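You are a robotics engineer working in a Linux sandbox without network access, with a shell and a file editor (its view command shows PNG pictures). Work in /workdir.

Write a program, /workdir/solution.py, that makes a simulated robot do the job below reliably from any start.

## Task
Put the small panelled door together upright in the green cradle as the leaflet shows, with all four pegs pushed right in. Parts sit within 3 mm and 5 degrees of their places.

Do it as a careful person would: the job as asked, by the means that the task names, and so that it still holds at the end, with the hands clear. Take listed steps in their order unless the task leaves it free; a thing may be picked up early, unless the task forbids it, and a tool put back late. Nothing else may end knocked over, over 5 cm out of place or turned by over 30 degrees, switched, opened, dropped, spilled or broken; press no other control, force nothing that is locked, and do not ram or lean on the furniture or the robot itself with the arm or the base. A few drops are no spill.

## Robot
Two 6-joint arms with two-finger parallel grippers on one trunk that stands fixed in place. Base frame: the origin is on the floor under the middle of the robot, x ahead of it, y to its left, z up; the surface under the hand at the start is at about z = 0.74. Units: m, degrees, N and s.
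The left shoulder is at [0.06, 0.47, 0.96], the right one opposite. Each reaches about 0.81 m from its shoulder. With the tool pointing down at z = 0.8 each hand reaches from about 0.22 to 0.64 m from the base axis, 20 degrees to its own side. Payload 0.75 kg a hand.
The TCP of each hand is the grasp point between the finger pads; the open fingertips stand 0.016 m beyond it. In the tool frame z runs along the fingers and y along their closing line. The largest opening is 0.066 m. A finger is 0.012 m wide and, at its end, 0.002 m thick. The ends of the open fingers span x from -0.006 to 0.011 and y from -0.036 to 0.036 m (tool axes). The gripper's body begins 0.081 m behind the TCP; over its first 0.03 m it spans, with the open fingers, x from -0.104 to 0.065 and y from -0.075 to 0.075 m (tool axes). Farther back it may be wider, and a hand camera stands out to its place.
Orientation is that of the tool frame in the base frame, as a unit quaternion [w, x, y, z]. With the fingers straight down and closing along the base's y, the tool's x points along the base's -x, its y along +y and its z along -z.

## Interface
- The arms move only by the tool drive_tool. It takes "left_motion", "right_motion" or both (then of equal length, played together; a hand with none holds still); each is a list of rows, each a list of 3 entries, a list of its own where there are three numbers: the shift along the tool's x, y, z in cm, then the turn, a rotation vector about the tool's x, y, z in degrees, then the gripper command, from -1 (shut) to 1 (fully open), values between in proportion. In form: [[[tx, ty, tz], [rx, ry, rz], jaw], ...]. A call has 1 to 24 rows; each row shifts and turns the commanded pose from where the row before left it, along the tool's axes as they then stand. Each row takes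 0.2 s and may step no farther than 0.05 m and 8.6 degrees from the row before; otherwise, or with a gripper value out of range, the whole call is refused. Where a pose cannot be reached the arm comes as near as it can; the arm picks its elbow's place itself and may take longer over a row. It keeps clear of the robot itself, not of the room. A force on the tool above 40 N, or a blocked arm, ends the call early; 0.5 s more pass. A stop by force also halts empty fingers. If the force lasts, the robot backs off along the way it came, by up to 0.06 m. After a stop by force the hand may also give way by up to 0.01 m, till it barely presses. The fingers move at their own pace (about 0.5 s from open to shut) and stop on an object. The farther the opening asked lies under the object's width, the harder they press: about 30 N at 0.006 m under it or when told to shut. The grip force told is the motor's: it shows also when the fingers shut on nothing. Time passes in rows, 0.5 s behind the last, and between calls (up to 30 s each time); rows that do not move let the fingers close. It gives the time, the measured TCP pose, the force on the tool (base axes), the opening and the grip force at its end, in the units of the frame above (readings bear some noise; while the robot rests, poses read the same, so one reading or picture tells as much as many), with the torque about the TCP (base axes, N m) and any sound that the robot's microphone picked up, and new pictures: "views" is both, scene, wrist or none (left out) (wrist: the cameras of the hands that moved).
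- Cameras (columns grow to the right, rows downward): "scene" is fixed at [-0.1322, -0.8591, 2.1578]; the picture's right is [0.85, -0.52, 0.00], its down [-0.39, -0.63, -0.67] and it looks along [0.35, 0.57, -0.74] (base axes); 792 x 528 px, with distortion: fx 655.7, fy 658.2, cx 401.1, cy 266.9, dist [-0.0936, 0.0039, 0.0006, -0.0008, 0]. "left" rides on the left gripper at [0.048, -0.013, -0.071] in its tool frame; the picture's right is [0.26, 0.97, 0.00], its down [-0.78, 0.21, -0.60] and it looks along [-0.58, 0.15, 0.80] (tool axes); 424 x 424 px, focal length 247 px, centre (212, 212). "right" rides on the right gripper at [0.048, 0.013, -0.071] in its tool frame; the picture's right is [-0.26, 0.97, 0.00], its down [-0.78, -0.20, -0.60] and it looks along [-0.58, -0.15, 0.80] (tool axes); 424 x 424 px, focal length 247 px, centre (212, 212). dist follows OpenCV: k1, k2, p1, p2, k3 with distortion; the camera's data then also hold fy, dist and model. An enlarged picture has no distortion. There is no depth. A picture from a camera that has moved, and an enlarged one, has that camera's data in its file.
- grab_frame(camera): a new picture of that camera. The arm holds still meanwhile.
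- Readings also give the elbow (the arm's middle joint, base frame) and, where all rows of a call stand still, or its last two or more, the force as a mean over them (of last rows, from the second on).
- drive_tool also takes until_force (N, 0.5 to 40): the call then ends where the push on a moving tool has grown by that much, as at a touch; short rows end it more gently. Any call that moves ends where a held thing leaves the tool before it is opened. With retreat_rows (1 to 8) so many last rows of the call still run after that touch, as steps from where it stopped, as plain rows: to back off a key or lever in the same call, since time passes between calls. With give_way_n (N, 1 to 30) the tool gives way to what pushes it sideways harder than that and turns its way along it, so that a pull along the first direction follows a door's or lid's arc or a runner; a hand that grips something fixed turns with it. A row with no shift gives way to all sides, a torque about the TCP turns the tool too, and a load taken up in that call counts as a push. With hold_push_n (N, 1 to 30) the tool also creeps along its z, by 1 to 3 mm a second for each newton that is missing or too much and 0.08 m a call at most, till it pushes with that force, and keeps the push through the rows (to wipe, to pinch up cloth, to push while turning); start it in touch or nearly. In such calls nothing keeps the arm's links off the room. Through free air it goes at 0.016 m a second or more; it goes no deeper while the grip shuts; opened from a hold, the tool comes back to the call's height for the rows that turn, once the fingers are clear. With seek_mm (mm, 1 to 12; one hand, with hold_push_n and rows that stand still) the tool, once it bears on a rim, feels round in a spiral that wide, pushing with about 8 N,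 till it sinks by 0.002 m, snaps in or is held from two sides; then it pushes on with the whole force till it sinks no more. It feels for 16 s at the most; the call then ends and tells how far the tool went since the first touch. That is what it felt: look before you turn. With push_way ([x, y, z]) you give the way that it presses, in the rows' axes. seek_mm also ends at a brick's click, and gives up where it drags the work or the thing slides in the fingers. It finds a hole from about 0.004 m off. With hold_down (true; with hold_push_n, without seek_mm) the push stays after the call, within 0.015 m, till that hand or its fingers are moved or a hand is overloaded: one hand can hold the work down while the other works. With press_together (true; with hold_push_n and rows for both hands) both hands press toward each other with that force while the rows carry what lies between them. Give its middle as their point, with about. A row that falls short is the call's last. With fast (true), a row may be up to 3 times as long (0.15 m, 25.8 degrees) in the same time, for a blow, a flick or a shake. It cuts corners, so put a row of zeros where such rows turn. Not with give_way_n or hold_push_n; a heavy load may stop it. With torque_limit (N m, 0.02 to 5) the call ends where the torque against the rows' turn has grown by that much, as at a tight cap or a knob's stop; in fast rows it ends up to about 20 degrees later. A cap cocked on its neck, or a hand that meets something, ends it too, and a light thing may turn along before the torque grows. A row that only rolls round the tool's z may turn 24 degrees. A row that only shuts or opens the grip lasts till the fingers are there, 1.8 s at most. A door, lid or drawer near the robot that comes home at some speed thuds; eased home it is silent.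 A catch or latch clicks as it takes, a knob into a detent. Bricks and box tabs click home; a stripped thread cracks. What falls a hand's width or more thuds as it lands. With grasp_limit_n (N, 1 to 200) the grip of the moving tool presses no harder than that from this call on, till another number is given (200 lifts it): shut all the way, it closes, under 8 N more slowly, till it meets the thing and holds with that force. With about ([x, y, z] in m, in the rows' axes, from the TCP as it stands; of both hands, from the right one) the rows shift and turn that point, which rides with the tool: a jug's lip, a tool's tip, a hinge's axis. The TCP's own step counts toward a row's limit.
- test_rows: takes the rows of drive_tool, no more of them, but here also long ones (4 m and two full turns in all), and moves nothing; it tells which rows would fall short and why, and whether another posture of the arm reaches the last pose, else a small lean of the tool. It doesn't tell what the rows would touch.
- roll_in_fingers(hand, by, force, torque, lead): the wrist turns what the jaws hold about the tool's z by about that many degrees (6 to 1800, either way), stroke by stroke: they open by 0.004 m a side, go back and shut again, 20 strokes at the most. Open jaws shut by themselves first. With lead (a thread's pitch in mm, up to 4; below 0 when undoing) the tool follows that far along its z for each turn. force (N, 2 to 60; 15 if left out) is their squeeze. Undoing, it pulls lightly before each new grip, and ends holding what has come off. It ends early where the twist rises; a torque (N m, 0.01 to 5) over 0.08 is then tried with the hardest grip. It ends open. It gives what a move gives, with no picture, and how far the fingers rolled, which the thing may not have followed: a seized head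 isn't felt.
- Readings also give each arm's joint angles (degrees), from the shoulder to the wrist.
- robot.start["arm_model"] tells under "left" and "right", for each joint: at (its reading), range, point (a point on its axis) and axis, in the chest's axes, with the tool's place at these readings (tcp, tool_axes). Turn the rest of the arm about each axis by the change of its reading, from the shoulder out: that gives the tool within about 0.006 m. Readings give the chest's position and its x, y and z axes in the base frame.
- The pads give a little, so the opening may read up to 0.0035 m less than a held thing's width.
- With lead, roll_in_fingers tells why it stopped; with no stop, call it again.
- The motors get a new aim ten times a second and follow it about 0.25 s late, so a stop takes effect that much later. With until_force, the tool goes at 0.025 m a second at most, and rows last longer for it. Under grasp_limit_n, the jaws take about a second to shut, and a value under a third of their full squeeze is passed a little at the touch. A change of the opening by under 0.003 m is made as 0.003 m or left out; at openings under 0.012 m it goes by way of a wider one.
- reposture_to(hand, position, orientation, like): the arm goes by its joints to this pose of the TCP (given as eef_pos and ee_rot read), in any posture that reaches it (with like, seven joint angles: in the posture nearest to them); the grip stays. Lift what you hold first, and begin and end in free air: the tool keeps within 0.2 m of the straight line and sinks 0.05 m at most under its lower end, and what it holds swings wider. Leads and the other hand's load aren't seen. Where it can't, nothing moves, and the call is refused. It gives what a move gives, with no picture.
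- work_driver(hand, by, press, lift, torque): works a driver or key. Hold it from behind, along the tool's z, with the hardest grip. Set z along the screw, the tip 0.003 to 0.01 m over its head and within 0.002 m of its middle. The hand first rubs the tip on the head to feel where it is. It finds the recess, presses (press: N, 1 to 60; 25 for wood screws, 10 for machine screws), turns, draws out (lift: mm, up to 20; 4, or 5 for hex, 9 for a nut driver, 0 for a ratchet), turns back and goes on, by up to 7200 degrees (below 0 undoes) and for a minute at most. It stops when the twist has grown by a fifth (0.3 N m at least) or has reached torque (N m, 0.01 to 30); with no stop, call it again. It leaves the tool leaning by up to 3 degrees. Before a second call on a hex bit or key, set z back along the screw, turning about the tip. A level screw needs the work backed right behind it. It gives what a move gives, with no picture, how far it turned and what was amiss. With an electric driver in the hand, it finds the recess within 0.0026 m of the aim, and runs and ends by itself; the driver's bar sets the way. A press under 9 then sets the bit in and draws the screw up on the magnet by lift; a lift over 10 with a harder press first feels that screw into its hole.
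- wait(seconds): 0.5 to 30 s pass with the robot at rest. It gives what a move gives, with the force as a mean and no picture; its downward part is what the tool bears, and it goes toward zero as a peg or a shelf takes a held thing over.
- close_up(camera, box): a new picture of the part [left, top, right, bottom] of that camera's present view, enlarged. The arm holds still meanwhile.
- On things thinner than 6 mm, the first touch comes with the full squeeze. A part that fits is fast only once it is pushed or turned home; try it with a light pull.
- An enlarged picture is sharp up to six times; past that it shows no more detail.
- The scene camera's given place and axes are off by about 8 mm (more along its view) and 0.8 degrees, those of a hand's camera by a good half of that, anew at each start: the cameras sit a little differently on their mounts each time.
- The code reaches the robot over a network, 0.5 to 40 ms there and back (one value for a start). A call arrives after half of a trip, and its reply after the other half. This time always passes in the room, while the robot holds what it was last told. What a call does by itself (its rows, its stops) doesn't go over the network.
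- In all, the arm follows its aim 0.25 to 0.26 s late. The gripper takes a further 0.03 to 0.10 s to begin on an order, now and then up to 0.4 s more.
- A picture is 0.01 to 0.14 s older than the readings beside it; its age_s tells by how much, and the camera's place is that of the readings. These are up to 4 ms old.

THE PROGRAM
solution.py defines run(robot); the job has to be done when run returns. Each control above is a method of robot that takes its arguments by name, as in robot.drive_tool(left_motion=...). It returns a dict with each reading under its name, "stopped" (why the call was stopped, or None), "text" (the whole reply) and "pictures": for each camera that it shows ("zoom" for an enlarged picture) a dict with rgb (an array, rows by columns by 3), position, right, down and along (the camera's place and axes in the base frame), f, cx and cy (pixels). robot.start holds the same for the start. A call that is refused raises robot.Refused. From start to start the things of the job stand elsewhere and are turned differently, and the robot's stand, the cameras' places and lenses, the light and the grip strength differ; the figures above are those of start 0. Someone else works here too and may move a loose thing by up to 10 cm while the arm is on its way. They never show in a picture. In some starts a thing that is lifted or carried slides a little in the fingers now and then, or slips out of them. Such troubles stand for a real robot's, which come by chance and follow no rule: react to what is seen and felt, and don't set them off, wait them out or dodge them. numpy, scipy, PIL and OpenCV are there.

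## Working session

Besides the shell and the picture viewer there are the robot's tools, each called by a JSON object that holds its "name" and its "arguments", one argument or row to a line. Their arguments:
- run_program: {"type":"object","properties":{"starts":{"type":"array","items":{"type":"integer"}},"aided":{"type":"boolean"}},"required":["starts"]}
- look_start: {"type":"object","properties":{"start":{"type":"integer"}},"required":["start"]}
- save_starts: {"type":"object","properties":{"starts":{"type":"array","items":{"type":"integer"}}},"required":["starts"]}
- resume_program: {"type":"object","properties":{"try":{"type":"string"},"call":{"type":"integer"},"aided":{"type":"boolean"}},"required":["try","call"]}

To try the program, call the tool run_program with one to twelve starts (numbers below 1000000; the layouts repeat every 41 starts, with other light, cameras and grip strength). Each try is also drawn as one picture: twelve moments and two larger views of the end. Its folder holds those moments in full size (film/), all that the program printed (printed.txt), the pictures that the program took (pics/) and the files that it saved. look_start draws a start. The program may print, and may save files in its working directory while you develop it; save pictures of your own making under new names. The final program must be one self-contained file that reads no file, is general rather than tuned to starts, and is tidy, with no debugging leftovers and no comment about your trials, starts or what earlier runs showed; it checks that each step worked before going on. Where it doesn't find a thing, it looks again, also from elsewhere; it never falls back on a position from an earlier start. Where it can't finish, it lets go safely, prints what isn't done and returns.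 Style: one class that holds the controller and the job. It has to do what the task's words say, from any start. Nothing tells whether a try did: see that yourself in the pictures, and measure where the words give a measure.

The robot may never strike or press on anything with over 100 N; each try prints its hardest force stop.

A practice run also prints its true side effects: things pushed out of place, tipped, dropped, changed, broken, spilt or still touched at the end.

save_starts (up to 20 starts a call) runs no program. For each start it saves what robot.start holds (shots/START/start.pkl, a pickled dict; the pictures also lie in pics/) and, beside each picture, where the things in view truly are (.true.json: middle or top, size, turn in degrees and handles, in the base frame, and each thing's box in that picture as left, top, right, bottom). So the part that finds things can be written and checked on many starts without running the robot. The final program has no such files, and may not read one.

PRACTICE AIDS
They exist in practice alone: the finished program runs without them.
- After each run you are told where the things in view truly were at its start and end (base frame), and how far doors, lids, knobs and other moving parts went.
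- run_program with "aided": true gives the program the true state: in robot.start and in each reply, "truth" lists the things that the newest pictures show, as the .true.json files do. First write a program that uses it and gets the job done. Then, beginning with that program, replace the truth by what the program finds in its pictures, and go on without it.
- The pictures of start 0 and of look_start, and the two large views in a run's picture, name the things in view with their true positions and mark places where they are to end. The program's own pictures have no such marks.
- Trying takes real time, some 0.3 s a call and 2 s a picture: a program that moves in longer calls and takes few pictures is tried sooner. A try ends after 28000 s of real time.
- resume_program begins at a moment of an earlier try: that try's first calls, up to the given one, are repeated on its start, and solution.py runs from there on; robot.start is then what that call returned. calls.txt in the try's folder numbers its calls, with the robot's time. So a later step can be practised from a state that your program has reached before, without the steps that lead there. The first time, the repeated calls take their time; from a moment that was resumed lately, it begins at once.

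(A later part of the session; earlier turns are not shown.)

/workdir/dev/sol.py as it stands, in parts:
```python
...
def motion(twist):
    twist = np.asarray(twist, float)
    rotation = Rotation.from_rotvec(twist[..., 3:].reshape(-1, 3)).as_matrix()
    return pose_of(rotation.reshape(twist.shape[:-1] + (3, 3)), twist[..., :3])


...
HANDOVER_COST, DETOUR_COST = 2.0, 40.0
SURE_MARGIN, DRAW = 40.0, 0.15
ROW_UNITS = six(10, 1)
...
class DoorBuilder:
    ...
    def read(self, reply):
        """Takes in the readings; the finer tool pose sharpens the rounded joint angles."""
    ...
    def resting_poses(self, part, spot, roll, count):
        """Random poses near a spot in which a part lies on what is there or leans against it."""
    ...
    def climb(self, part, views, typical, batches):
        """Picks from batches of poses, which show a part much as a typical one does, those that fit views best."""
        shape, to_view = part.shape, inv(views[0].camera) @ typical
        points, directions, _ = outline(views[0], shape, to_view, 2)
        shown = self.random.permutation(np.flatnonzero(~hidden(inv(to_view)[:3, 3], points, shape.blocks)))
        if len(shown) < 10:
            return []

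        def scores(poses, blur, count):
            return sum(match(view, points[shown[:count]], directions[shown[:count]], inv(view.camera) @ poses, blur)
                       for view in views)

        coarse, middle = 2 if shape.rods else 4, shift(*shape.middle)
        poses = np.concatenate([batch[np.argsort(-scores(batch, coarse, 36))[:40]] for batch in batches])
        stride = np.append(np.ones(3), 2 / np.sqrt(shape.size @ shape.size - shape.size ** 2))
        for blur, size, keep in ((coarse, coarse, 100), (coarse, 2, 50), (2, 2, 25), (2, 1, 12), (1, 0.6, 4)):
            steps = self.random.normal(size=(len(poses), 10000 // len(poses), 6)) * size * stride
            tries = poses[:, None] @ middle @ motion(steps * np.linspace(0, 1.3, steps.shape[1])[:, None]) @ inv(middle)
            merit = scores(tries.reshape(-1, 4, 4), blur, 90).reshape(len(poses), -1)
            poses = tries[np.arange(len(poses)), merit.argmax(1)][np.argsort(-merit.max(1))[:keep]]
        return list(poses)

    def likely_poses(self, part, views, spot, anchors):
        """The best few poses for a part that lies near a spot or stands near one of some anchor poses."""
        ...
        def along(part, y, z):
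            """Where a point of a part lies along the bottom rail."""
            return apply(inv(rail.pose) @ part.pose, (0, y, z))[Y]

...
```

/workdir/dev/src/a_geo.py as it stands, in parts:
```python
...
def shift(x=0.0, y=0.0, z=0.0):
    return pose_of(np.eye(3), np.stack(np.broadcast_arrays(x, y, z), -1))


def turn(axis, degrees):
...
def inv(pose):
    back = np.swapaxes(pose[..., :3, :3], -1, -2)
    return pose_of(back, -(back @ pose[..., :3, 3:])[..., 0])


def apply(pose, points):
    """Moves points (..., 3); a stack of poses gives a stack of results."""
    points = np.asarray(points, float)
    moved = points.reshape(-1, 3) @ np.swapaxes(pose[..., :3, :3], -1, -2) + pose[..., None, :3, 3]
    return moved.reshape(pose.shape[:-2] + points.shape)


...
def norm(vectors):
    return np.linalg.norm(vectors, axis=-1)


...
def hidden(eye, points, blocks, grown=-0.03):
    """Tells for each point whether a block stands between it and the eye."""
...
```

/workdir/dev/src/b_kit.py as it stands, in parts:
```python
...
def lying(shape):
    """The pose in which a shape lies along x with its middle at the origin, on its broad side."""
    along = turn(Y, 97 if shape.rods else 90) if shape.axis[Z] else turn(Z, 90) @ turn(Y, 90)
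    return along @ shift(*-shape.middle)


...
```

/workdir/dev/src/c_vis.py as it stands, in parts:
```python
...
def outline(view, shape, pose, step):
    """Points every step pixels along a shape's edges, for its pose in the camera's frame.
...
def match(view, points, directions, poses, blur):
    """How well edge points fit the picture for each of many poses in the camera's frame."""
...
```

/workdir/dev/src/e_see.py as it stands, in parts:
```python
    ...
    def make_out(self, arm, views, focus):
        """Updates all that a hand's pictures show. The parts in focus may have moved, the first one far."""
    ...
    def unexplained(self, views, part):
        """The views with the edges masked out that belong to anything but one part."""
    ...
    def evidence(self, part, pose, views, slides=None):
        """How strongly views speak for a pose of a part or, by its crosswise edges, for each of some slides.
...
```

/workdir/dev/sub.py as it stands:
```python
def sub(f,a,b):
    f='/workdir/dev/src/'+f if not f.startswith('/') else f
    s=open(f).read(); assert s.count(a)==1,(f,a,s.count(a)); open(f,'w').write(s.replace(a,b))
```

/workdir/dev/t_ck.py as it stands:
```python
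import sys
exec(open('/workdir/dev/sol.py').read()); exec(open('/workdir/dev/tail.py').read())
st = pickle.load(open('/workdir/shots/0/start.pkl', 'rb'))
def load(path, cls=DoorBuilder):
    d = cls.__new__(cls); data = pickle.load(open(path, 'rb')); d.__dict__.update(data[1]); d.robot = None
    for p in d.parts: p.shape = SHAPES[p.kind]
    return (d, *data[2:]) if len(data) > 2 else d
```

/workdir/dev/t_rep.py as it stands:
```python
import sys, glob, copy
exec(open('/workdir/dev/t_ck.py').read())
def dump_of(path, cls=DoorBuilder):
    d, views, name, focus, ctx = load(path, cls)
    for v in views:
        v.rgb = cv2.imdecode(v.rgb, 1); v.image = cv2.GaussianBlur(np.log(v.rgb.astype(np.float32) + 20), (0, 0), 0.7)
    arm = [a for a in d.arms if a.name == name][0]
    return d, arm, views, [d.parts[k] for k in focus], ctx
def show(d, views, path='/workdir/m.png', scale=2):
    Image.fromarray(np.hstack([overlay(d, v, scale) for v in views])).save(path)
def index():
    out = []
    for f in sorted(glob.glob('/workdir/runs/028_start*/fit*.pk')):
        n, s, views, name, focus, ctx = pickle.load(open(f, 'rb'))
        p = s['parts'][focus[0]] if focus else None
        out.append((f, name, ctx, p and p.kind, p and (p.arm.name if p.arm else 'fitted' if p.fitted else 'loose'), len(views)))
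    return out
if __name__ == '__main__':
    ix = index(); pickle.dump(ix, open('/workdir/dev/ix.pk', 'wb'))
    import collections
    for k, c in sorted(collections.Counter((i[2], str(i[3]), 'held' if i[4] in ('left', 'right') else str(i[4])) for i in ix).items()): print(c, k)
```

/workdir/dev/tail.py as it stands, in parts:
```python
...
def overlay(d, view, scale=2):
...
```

```bash
cd /workdir/dev; for s in 7 16; do grep -v "stops so far" ../runs/028_start$s/log.txt | awk '/FIND top rail/{on=1} /FOUND/{if(on){print; exit}} on' | cut -c1-170; done; grep -E "028_start(7|16)" <(python3 -c "
import pickle
for i in pickle.load(open('ix.pk','rb')):
    if 'find' in i[2]: print(i[0][14:], i[1], i[2])")
```

```text
[590 t=1252 r=1107] FIND top rail top rail true [-123.  -89.   18.] yaw -90.0 tilt 90 est-true [-42.22  88.83   0.02] rot [ 0.01  0.02 -0.  ]
[593 t=1262 r=1111] look left True q=0.92 n=1 dt=0.2 cam [ 0.31  0.09  0.14  0.05  0.03 -0.04] weak {'peg13': 0.51}
[595 t=1266 r=1114] look left True q=0.89 n=1 dt=0.2 cam [ 0.06  0.31  0.22  0.    0.06 -0.02] weak {}
[598 t=1277 r=1119] look right True q=0.90 n=1 dt=0.3 cam [-0.01 -0.03 -0.09 -0.03  0.02 -0.01] weak {}
[600 t=1281 r=1121] look right True q=0.86 n=1 dt=0.3 cam [-0.5   0.24  0.15  0.02  0.05  0.03] weak {}
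[605 t=1318 r=1186] look left True q=0.67 n=2 dt=1.2 cam [-0.29 -0.01 -0.27  0.06 -0.01 -0.01] weak {'top rail3': 0.28} 
        focus 0.28 [-0.11  0.7  -3.96  1.36  2.5   0.98] sd [0.12 1.05 0.93 0.28 0.17 0.05]
[610 t=1325 r=1194] look right False q=0.66 n=3 dt=1.9 cam [0.21 0.1  0.41 0.04 0.01 0.01] weak {'top rail3': 0.28} 
        focus 0.28 [0. 0. 0. 0. 0. 0.] sd [0.12 1.05 0.93 0.28 0.17 0.05]
[614 t=1330 r=1199] look left True q=0.64 n=2 dt=1.2 cam [-0.08 -0.22  0.03  0.   -0.03  0.02] weak {'top rail3': 0.47} 
        focus 0.47 [2.11 0.96 2.57 1.09 0.32 0.66] sd [0.4  0.16 0.08 0.03 0.3  0.17]
[614 t=1330 r=1200] TURNED ROUND top rail
[618 t=1334 r=1205] look right True q=0.55 n=2 dt=1.2 cam [-0.3  -0.15  0.65  0.05  0.08 -0.02] weak {'top rail3': 0.39} 
        focus 0.39 [ 0.02  0.15 -0.14 -0.07 -0.17 -0.08] sd [0.14 0.11 0.07 0.03 0.25 0.05]
[623 t=1343 r=1213] look left False q=0.64 n=3 dt=1.8 cam [ 0.23 -0.02  0.48  0.08  0.   -0.01] weak {'top rail3': 0.39} 
        focus 0.39 [0. 0. 0. 0. 0. 0.] sd [0.14 0.11 0.07 0.03 0.25 0.05]
[627 t=1355 r=1220] look left True q=0.91 n=1 dt=0.2 cam [ 0.07 -0.2   0.29  0.07  0.01  0.05] weak {'peg13': 0.36}
[629 t=1358 r=1222] look left True q=0.91 n=1 dt=0.3 cam [ 0.    0.09 -0.    0.03 -0.   -0.01] weak {'bottom rail2': 0.37}
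[633 t=1371 r=1228] look right True q=0.89 n=1 dt=0.2 cam [ 0.15  0.03 -0.14  0.01 -0.03  0.06] weak {'bottom rail2': 0.54}
[635 t=1376 r=1230] look right True q=0.93 n=1 dt=0.1 cam [ 0.06  0.   -0.05  0.01 -0.02  0.05] weak {}
[639 t=1410 r=1336] look right True q=0.89 n=1 dt=0.8 cam [ 0.37 -0.06  0.02  0.   -0.03  0.02] weak {'bottom rail2': 0.49} 
        focus 0.97 [ 0.66  0.17 -0.16  0.64 -1.38  0.01] sd [0.15 0.12 0.22 0.09 0.11 0.06]
[639 t=1410 r=1338] TURNED ROUND top rail
[644 t=1418 r=1344] look left True q=0.97 n=1 dt=0.5 cam [-0.01 -0.12  0.28  0.03 -0.02 -0.02] weak {} 
        focus 0.98 [-0.07  0.04  0.17 -0.13 -0.   -0.06] sd [0.09 0.09 0.12 0.04 0.07 0.03]
[644 t=1418 r=1347] FOUND top rail true [-123.  -89.   18.] yaw -90.0 tilt 90 est-true [-0.08 -0.05  0.18] rot [0.01 0.06 0.28] [-123.1   -89.05    0.18]
[614 t=1311 r=1166] FIND top rail top rail true [-104. -102.   18.] yaw -65.0 tilt 90 est-true [-61.25 103.97  -0.04] rot [-0.04  0.02  0.06]
[618 t=1324 r=1172] look left True q=0.88 n=1 dt=0.2 cam [ 0.29 -0.14 -0.2   0.03  0.03 -0.06] weak {'peg14': 0.52}
[620 t=1329 r=1175] look left True q=0.88 n=1 dt=0.2 cam [-0.5   0.23 -0.16 -0.07 -0.04  0.01] weak {}
[624 t=1343 r=1181] look right True q=0.82 n=1 dt=0.2 cam [-0.   -0.3  -0.44  0.01 -0.07 -0.04] weak {'stile4': 0.24}
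[626 t=1347 r=1184] look right True q=0.89 n=1 dt=0.3 cam [-0.05 -0.19 -0.25 -0.02 -0.01  0.01] weak {}
[630 t=1381 r=1295] look right False q=0.55 n=3 dt=2.7 cam [-0.   -0.02  0.17 -0.04  0.05  0.  ] weak {} 
        focus None [0. 0. 0. 0. 0. 0.] sd [2.02 2.02 2.   0.92 0.92 0.92]
[635 t=1391 r=1304] look left True q=0.67 n=2 dt=1.5 cam [ 0.47  0.58  0.5  -0.06  0.11  0.08] weak {'top rail3': 0.44} 
        focus 0.44 [ 8.13 -2.89  1.25 -1.87  2.12 -1.36] sd [0.12 0.13 0.23 0.13 0.15 0.05]
[640 t=1398 r=1312] look right False q=0.47 n=3 dt=2.1 cam [ 0.15 -0.48  0.2  -0.06 -0.07  0.01] weak {'top rail3': 0.44} 
        focus 0.44 [0. 0. 0. 0. 0. 0.] sd [0.12 0.13 0.23 0.13 0.15 0.05]
[644 t=1412 r=1319] look left True q=0.85 n=1 dt=0.3 cam [ 0.13 -0.05  0.22  0.05 -0.06 -0.15] weak {'bottom rail2': 0.52}
[646 t=1416 r=1321] look left True q=0.92 n=1 dt=0.3 cam [-0.08  0.08  0.01  0.   -0.04 -0.1 ] weak {}
[651 t=1430 r=1329] look right True q=0.87 n=1 dt=0.2 cam [-0.22 -0.18 -0.11 -0.   -0.05  0.02] weak {'stile5': 0.5}
[653 t=1434 r=1331] look right True q=0.91 n=1 dt=0.1 cam [ 0.13  0.04  0.16 -0.08 -0.04 -0.03] weak {'peg13': 0.45}
[659 t=1482 r=1424] look left True q=0.92 n=1 dt=0.2 cam [ 0.27  0.27 -0.25 -0.01  0.01 -0.01] weak {}
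[661 t=1486 r=1426] look left True q=0.91 n=1 dt=0.2 cam [-0.15 -0.06 -0.26  0.01 -0.02 -0.03] weak {}
[666 t=1500 r=1433] look right True q=0.84 n=1 dt=0.1 cam [ 0.12 -0.06 -0.33  0.01  0.    0.03] weak {'bottom rail2': 0.45, 'stile4': 0.44}
[668 t=1505 r=1436] look right True q=0.81 n=1 dt=0.3 cam [ 0.12  0.14 -0.09  0.07  0.03 -0.02] weak {'stile4': 0.18, 'panel8': 0.46}
[672 t=1537 r=1515] look right True q=0.96 n=1 dt=1.0 cam [ 0.27 -0.04 -0.01  0.06  0.01  0.02] weak {} 
        focus 0.99 [-0.19  0.09  0.62  0.03  0.38  0.17] sd [0.15 0.09 0.18 0.06 0.1  0.04]
[672 t=1537 r=1516] TURNED ROUND top rail
[677 t=1547 r=1522] look left True q=0.92 n=1 dt=0.6 cam [ 0.07  0.05  0.29 -0.08  0.06 -0.02] weak {'stile4': 0.54} 
        focus 0.97 [ 0.01  0.08 -0.   -0.07  0.09 -0.02] sd [0.09 0.08 0.11 0.04 0.07 0.03]
[677 t=1547 r=1524] FOUND top rail true [-104. -102.   18.] yaw -65.0 tilt 90 est-true [-0.36 -0.7   0.23] rot [ 0.1   0.14 25.27] [-104.41 -102.68    0.23]
028_start16/fit0618.pk left find/find/take_stock
028_start16/fit0620.pk left find/find/take_stock
028_start16/fit0624.pk right find/find/take_stock
028_start16/fit0626.pk right find/find/take_stock
028_start16/fit0630.pk right sees/examine/find
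028_start16/fit0635.pk left sees/examine/find
028_start16/fit0640.pk right sees/examine/find
028_start16/fit0644.pk left find/find/take_stock
028_start16/fit0646.pk left find/find/take_stock
028_start16/fit0651.pk right find/find/take_stock
028_start16/fit0653.pk right find/find/take_stock
028_start16/fit0659.pk left find/find/take_stock
028_start16/fit0661.pk left find/find/take_stock
028_start16/fit0666.pk right find/find/take_stock
028_start16/fit0668.pk right find/find/take_stock
028_start16/fit0672.pk right sees/examine/find
028_start16/fit0677.pk left sees/examine/find
028_start7/fit0593.pk left find/find/take_stock
028_start7/fit0595.pk left find/find/take_stock
028_start7/fit0598.pk right find/find/take_stock
028_start7/fit0600.pk right find/find/take_stock
028_start7/fit0605.pk left sees/examine/find
028_start7/fit0610.pk right sees/examine/find
028_start7/fit0614.pk left sees/examine/find
028_start7/fit0618.pk right sees/examine/find
028_start7/fit0623.pk left sees/examine/find
028_start7/fit0627.pk left find/find/take_stock
028_start7/fit0629.pk left find/find/take_stock
028_start7/fit0633.pk right find/find/take_stock
028_start7/fit0635.pk right find/find/take_stock
028_start7/fit0639.pk right sees/examine/find
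028_start7/fit0644.pk left sees/examine/find
```

```bash
cd /workdir/dev; cat > t_find.py <<'EOF'
exec(open('/workdir/dev/t_rep.py').read().split("if __name__")[0])
def gather(run, calls):
    views = []
    for c in calls:
        d, arm, vs, focus, _ = dump_of(f'/workdir/runs/{run}/fit{c:04d}.pk'); d.make_out(arm, vs, focus); views += vs
    return d, views
CASES = [('028_start7', (593, 595, 598, 600), (-90, 0, 30), 3, shift(-123.1, -89.05, 0.18)),
         ('028_start16', (618, 620, 624, 626), (-90, 0, 30), 3, shift(-104.4, -102.7, 0.2) @ turn(Z, 25.27)),
         ('028_start16', (644, 646, 651, 653), (-90, 150, 30), 3, shift(-104.4, -102.7, 0.2) @ turn(Z, 25.27))]
if __name__ == '__main__':
  ims = []
  for run, calls, spot, k, true in CASES[:2]:
    d, views = gather(run, calls); p = d.parts[k]; t = time.time()
    best = d.likely_poses(p, views, np.array(spot, float), [p.rack])
    un = d.unexplained(views, p)
    print(run, time.time() - t, 'true merit', d.evidence(p, true, un), [(d.evidence(p, b, un), apply(b, p.shape.middle), b[:3, 1]) for b in best])
    p.pose = best[0] if best else true; p.lost = False
    ims.append(np.hstack([overlay(d, v, 1) for v in views]))
  Image.fromarray(np.vstack(ims)).save('/workdir/m.png')
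EOF
python3 t_find.py
```

```text
028_start7 37.491008281707764 true merit [291.85] [(array([81.36]), array([-54.47,  -4.85,  25.49]), array([ 0.  , -1.  , -0.02])), (array([70.73]), array([-56.85, -32.42,  14.16]), array([0.01, 1.  , 0.  ]))]
028_start16 29.729862928390503 true merit [378.17] [(array([80.37]), array([-48.29, -63.41,  24.9 ]), array([ 0.  ,  1.  , -0.01])), (array([61.02]), array([-51.54, -17.83,  19.57]), array([-0.  ,  1.  ,  0.01]))]
```

View /workdir/m.png

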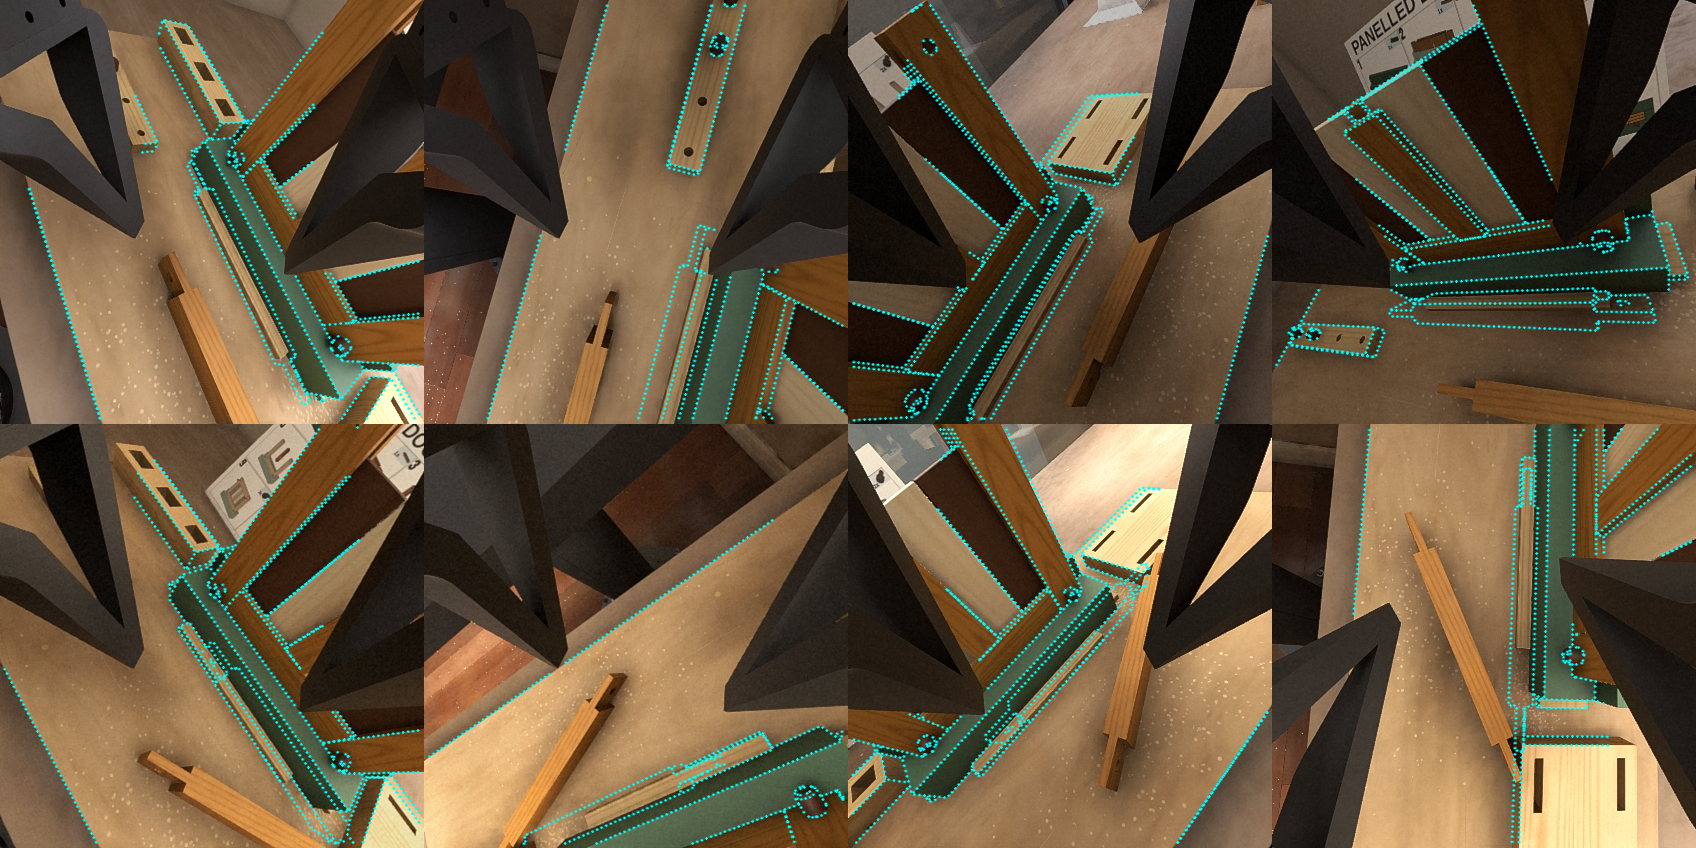

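```bash
cd /workdir/dev; cat > t_find2.py <<'EOF'
exec(open('/workdir/dev/t_find.py').read().split("\nif __name__ == '__main__':\n  ims")[0])
for run, calls, spot, k, true in CASES[:2]:
    d, views = gather(run, calls); p = d.parts[k]; shape = p.shape; views = d.unexplained(views, p); spot = np.array(spot, float)
    typical = shift(*spot) @ turn(X, 90) @ lying(shape); to_view = inv(views[0].camera) @ typical
    points, directions, _ = outline(views[0], shape, to_view, 2)
    shown = d.random.permutation(np.flatnonzero(~hidden(inv(to_view)[:3, 3], points, shape.blocks)))
    def scores(poses, blur, count):
        return sum(match(view, points[shown[:count]], directions[shown[:count]], inv(view.camera) @ poses, blur) for view in views)
    mid = shift(*shape.middle); twins = true @ np.array([mid @ f @ inv(mid) for f in (np.eye(4), turn(X, 180), turn(Y, 180), turn(Z, 180))])
    print(run, len(shown), 'true', scores(twins, 4, 36), scores(twins, 2, 90), scores(twins, 1, 90))
    for b in range(4):
        batch = d.resting_poses(p, spot, 90, 40000); s = scores(batch, 4, 36); o = np.argsort(-s)
        c = apply(batch, shape.middle) - apply(true, shape.middle); along = c @ true[:3, 1]; lat = norm(c - along[:, None] * true[:3, 1])
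        near = (abs(along) < 40) & (lat < 8) & (abs(batch[:, :3, 1] @ true[:3, 1]) > np.cos(np.radians(4)))
        print('  top', s[o[[0, 10, 39]]], 'near', near.sum(), np.sort(s[near])[::-1][:4], 'heights', apply(batch[o[:6]], shape.middle).round().tolist())
EOF
python3 t_find2.py
```

```text
028_start7 307 true [1.19 0.94 1.21 0.97] [1.47 0.73 1.18 0.94] [1.6  0.49 0.89 0.99]
  top [1.5  1.36 1.26] near 14 [1.01 0.96 0.94 0.9 ] heights [[-58.0, -46.0, 21.0], [-25.0, 38.0, 66.0], [-63.0, -55.0, 18.0], [-66.0, 3.0, 18.0], [-51.0, -28.0, 26.0], [-60.0, 60.0, 20.0]]
  top [1.48 1.34 1.25] near 5 [0.97 0.93 0.92 0.86] heights [[-63.0, -19.0, 18.0], [-67.0, -30.0, 18.0], [-65.0, -69.0, 18.0], [-67.0, -28.0, 26.0], [-56.0, 18.0, 26.0], [-50.0, -44.0, 26.0]]
  top [1.72 1.36 1.23] near 12 [1.07 1.02 0.97 0.96] heights [[-70.0, -16.0, 20.0], [-62.0, 28.0, 21.0], [-56.0, 34.0, 20.0], [-53.0, 23.0, 27.0], [-52.0, -27.0, 26.0], [-63.0, -8.0, 20.0]]
  top [1.7  1.29 1.22] near 17 [1.03 0.99 0.98 0.89] heights [[-64.0, -13.0, 23.0], [-64.0, -48.0, 18.0], [-72.0, -24.0, 22.0], [-51.0, -38.0, 26.0], [-51.0, -55.0, 26.0], [-67.0, -56.0, 26.0]]
028_start16 485 true [1.68 1.25 1.52 1.39] [1.77 1.33 1.51 1.52] [1.76 1.14 1.37 1.54]
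  top [1.47 1.38 1.22] near 8 [1.45 1.42 1.26 1.21] heights [[-56.0, -34.0, 26.0], [-49.0, -38.0, 26.0], [-51.0, -58.0, 26.0], [-52.0, -96.0, 26.0], [-109.0, -94.0, 18.0], [-58.0, -62.0, 26.0]]
  top [1.61 1.44 1.23] near 13 [1.53 1.26 1.15 1.11] heights [[-50.0, -55.0, 26.0], [-47.0, -50.0, 26.0], [-52.0, -65.0, 26.0], [-52.0, -68.0, 26.0], [-51.0, -64.0, 26.0], [-104.0, -100.0, 19.0]]
  top [1.59 1.4  1.24] near 8 [1.38 1.26 1.02 1.02] heights [[-45.0, -17.0, 26.0], [-47.0, -19.0, 26.0], [-51.0, -33.0, 27.0], [-56.0, -83.0, 26.0], [-44.0, -48.0, 26.0], [-53.0, -42.0, 26.0]]
  top [1.56 1.36 1.23] near 5 [1.49 1.19 1.1  1.04] heights [[-54.0, -39.0, 26.0], [-54.0, -21.0, 26.0], [-50.0, -19.0, 28.0], [-102.0, -97.0, 18.0], [-59.0, -85.0, 26.0], [-58.0, -37.0, 26.0]]
```

```bash
cd /workdir/dev; cat > e8.py <<'EOF'
from sub import sub
sub('f_start.py', """        coarse, middle = 2 if shape.rods else 4, shift(*shape.middle)
        poses = np.concatenate([batch[np.argsort(-scores(batch, coarse, 36))[:40]] for batch in batches])
        stride = np.append(np.ones(3), 2 / np.sqrt(shape.size @ shape.size - shape.size ** 2))
        for blur, size, keep in ((coarse, coarse, 100), (coarse, 2, 50), (2, 2, 25), (2, 1, 12), (1, 0.6, 4)):
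            steps = self.random.normal(size=(len(poses), 10000 // len(poses), 6)) * size * stride
            tries = poses[:, None] @ middle @ motion(steps * np.linspace(0, 1.3, steps.shape[1])[:, None]) @ inv(middle)
            merit = scores(tries.reshape(-1, 4, 4), blur, 90).reshape(len(poses), -1)
            poses = tries[np.arange(len(poses)), merit.argmax(1)][np.argsort(-merit.max(1))[:keep]]
        return list(poses)
""", """        def best_by_place(poses, merit, count):
            poses = poses[np.argsort(-merit)]
            firsts = np.unique(apply(poses, shape.middle) // (4 + shape.size.max() / 15), True, axis=0)[1]
            return poses[np.sort(firsts)[:count]]

        coarse, middle = 2 if shape.rods else 4, shift(*shape.middle)
        poses = np.concatenate([best_by_place(batch, scores(batch, coarse, 36), 60) for batch in batches])
        stride = np.append(np.ones(3), 2 / np.sqrt(shape.size @ shape.size - shape.size ** 2))
        for blur, size, keep in ((coarse, coarse, 100), (coarse, 2, 60), (2, 2, 40), (2, 1, 25), (1, 0.6, 15)):
            steps = self.random.normal(size=(len(poses), 12000 // len(poses), 6)) * size * stride
            tries = poses[:, None] @ middle @ motion(steps * np.linspace(0, 1.3, steps.shape[1])[:, None]) @ inv(middle)
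            merit = scores(tries.reshape(-1, 4, 4), blur, 90).reshape(len(poses), -1)
            poses = best_by_place(tries[np.arange(len(poses)), merit.argmax(1)], merit.max(1), keep)
        return list(poses)
""")
sub('d_ctl.py', "SURE_MARGIN, DRAW = 40.0, 0.15", "SURE_MARGIN, DRAW = 30.0, 0.15")
EOF
python3 e8.py; cat src/*.py > sol.py; sed -i 's/in CASES\[:2\]:/in CASES:/' t_find.py; python3 t_find.py
```

```text
028_start7 26.91518497467041 true merit [291.85] [(array([298.22]), array([-123.08,  -89.17,   19.14]), array([-0.  ,  1.  , -0.01])), (array([82.64]), array([-51.53, -21.95,  19.44]), array([-0.04,  1.  ,  0.08]))]
028_start16 29.101465225219727 true merit [378.17] [(array([288.33]), array([-103.05, -102.81,   16.92]), array([-0.42,  0.91, -0.01])), (array([121.7]), array([ -95.33, -130.92,   19.88]), array([-0.45,  0.89, -0.02]))]
028_start16 30.442402124404907 true merit [170.45] [(array([74.31]), array([-114.61,  -94.62,   13.91]), array([-0.42,  0.91,  0.01]))]
```

```bash
cd /workdir/dev; ls; wc -l src/*.py; cat mk.sh; cat go.sh; cat sub.py
```

```text
ba.pk
ba.py
base.py
cal.pk
cal1.py
cal1.txt
cal2.py
cal3.py
e1.py
e2.py
e3.py
e4.py
e5.py
e6.py
e7.py
e8.py
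fb.py
g1.txt
g2.txt
go.sh
he.pk
ix.pk
kin.py
lib0.py
look.py
m1.txt
m2.txt
mk.sh
model0.py
mont.py
params.pk
r1.py
r2.py
r3.py
r4.py
r5.py
r6.py
scan.py
sol.py
src
src_025
src_028
stack.py
sub.py
t1.py
t2.py
t3.py
t_16.py
t_board.py
t_ck.py
t_find.py
t_find2.py
t_fit.py
t_fit2.py
t_flip.py
t_gam.py
t_mock.py
t_off.py
t_p.py
t_peg.py
t_pegfit.py
t_plan.py
t_rep.py
t_route.py
t_route2.py
t_s3.py
t_slack.py
t_slack2.py
t_slack3.py
t_stile.py
t_sup.py
tail.py
vis0.py
x1.py
x2.py
x3.py
x4.py
x5.py
x6.py
x7.py
   223 src/a_geo.py
   153 src/b_kit.py
   123 src/c_vis.py
   338 src/d_ctl.py
   330 src/e_see.py
   185 src/f_start.py
   150 src/g_plan.py
   213 src/h_hand.py
   308 src/i_job.py
  2023 total
#!/bin/bash
cd /workdir/dev
cat src/*.py > sol.py
if [ -n "$1" ]; then cat sol.py tail.py $1.py > ../solution.py; else cp sol.py ../solution.py; fi
python3 -c "import ast;ast.parse(open('../solution.py').read())"; wc -l sol.py
#!/bin/bash
# go.sh xN checkpoint first last
cd /workdir/dev; ./mk.sh $1
echo "CK, FIRST, LAST = '/workdir/runs/$2', $3, $4" >> ../solution.py
def sub(f,a,b):
    f='/workdir/dev/src/'+f if not f.startswith('/') else f
    s=open(f).read(); assert s.count(a)==1,(f,a,s.count(a)); open(f,'w').write(s.replace(a,b))
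```

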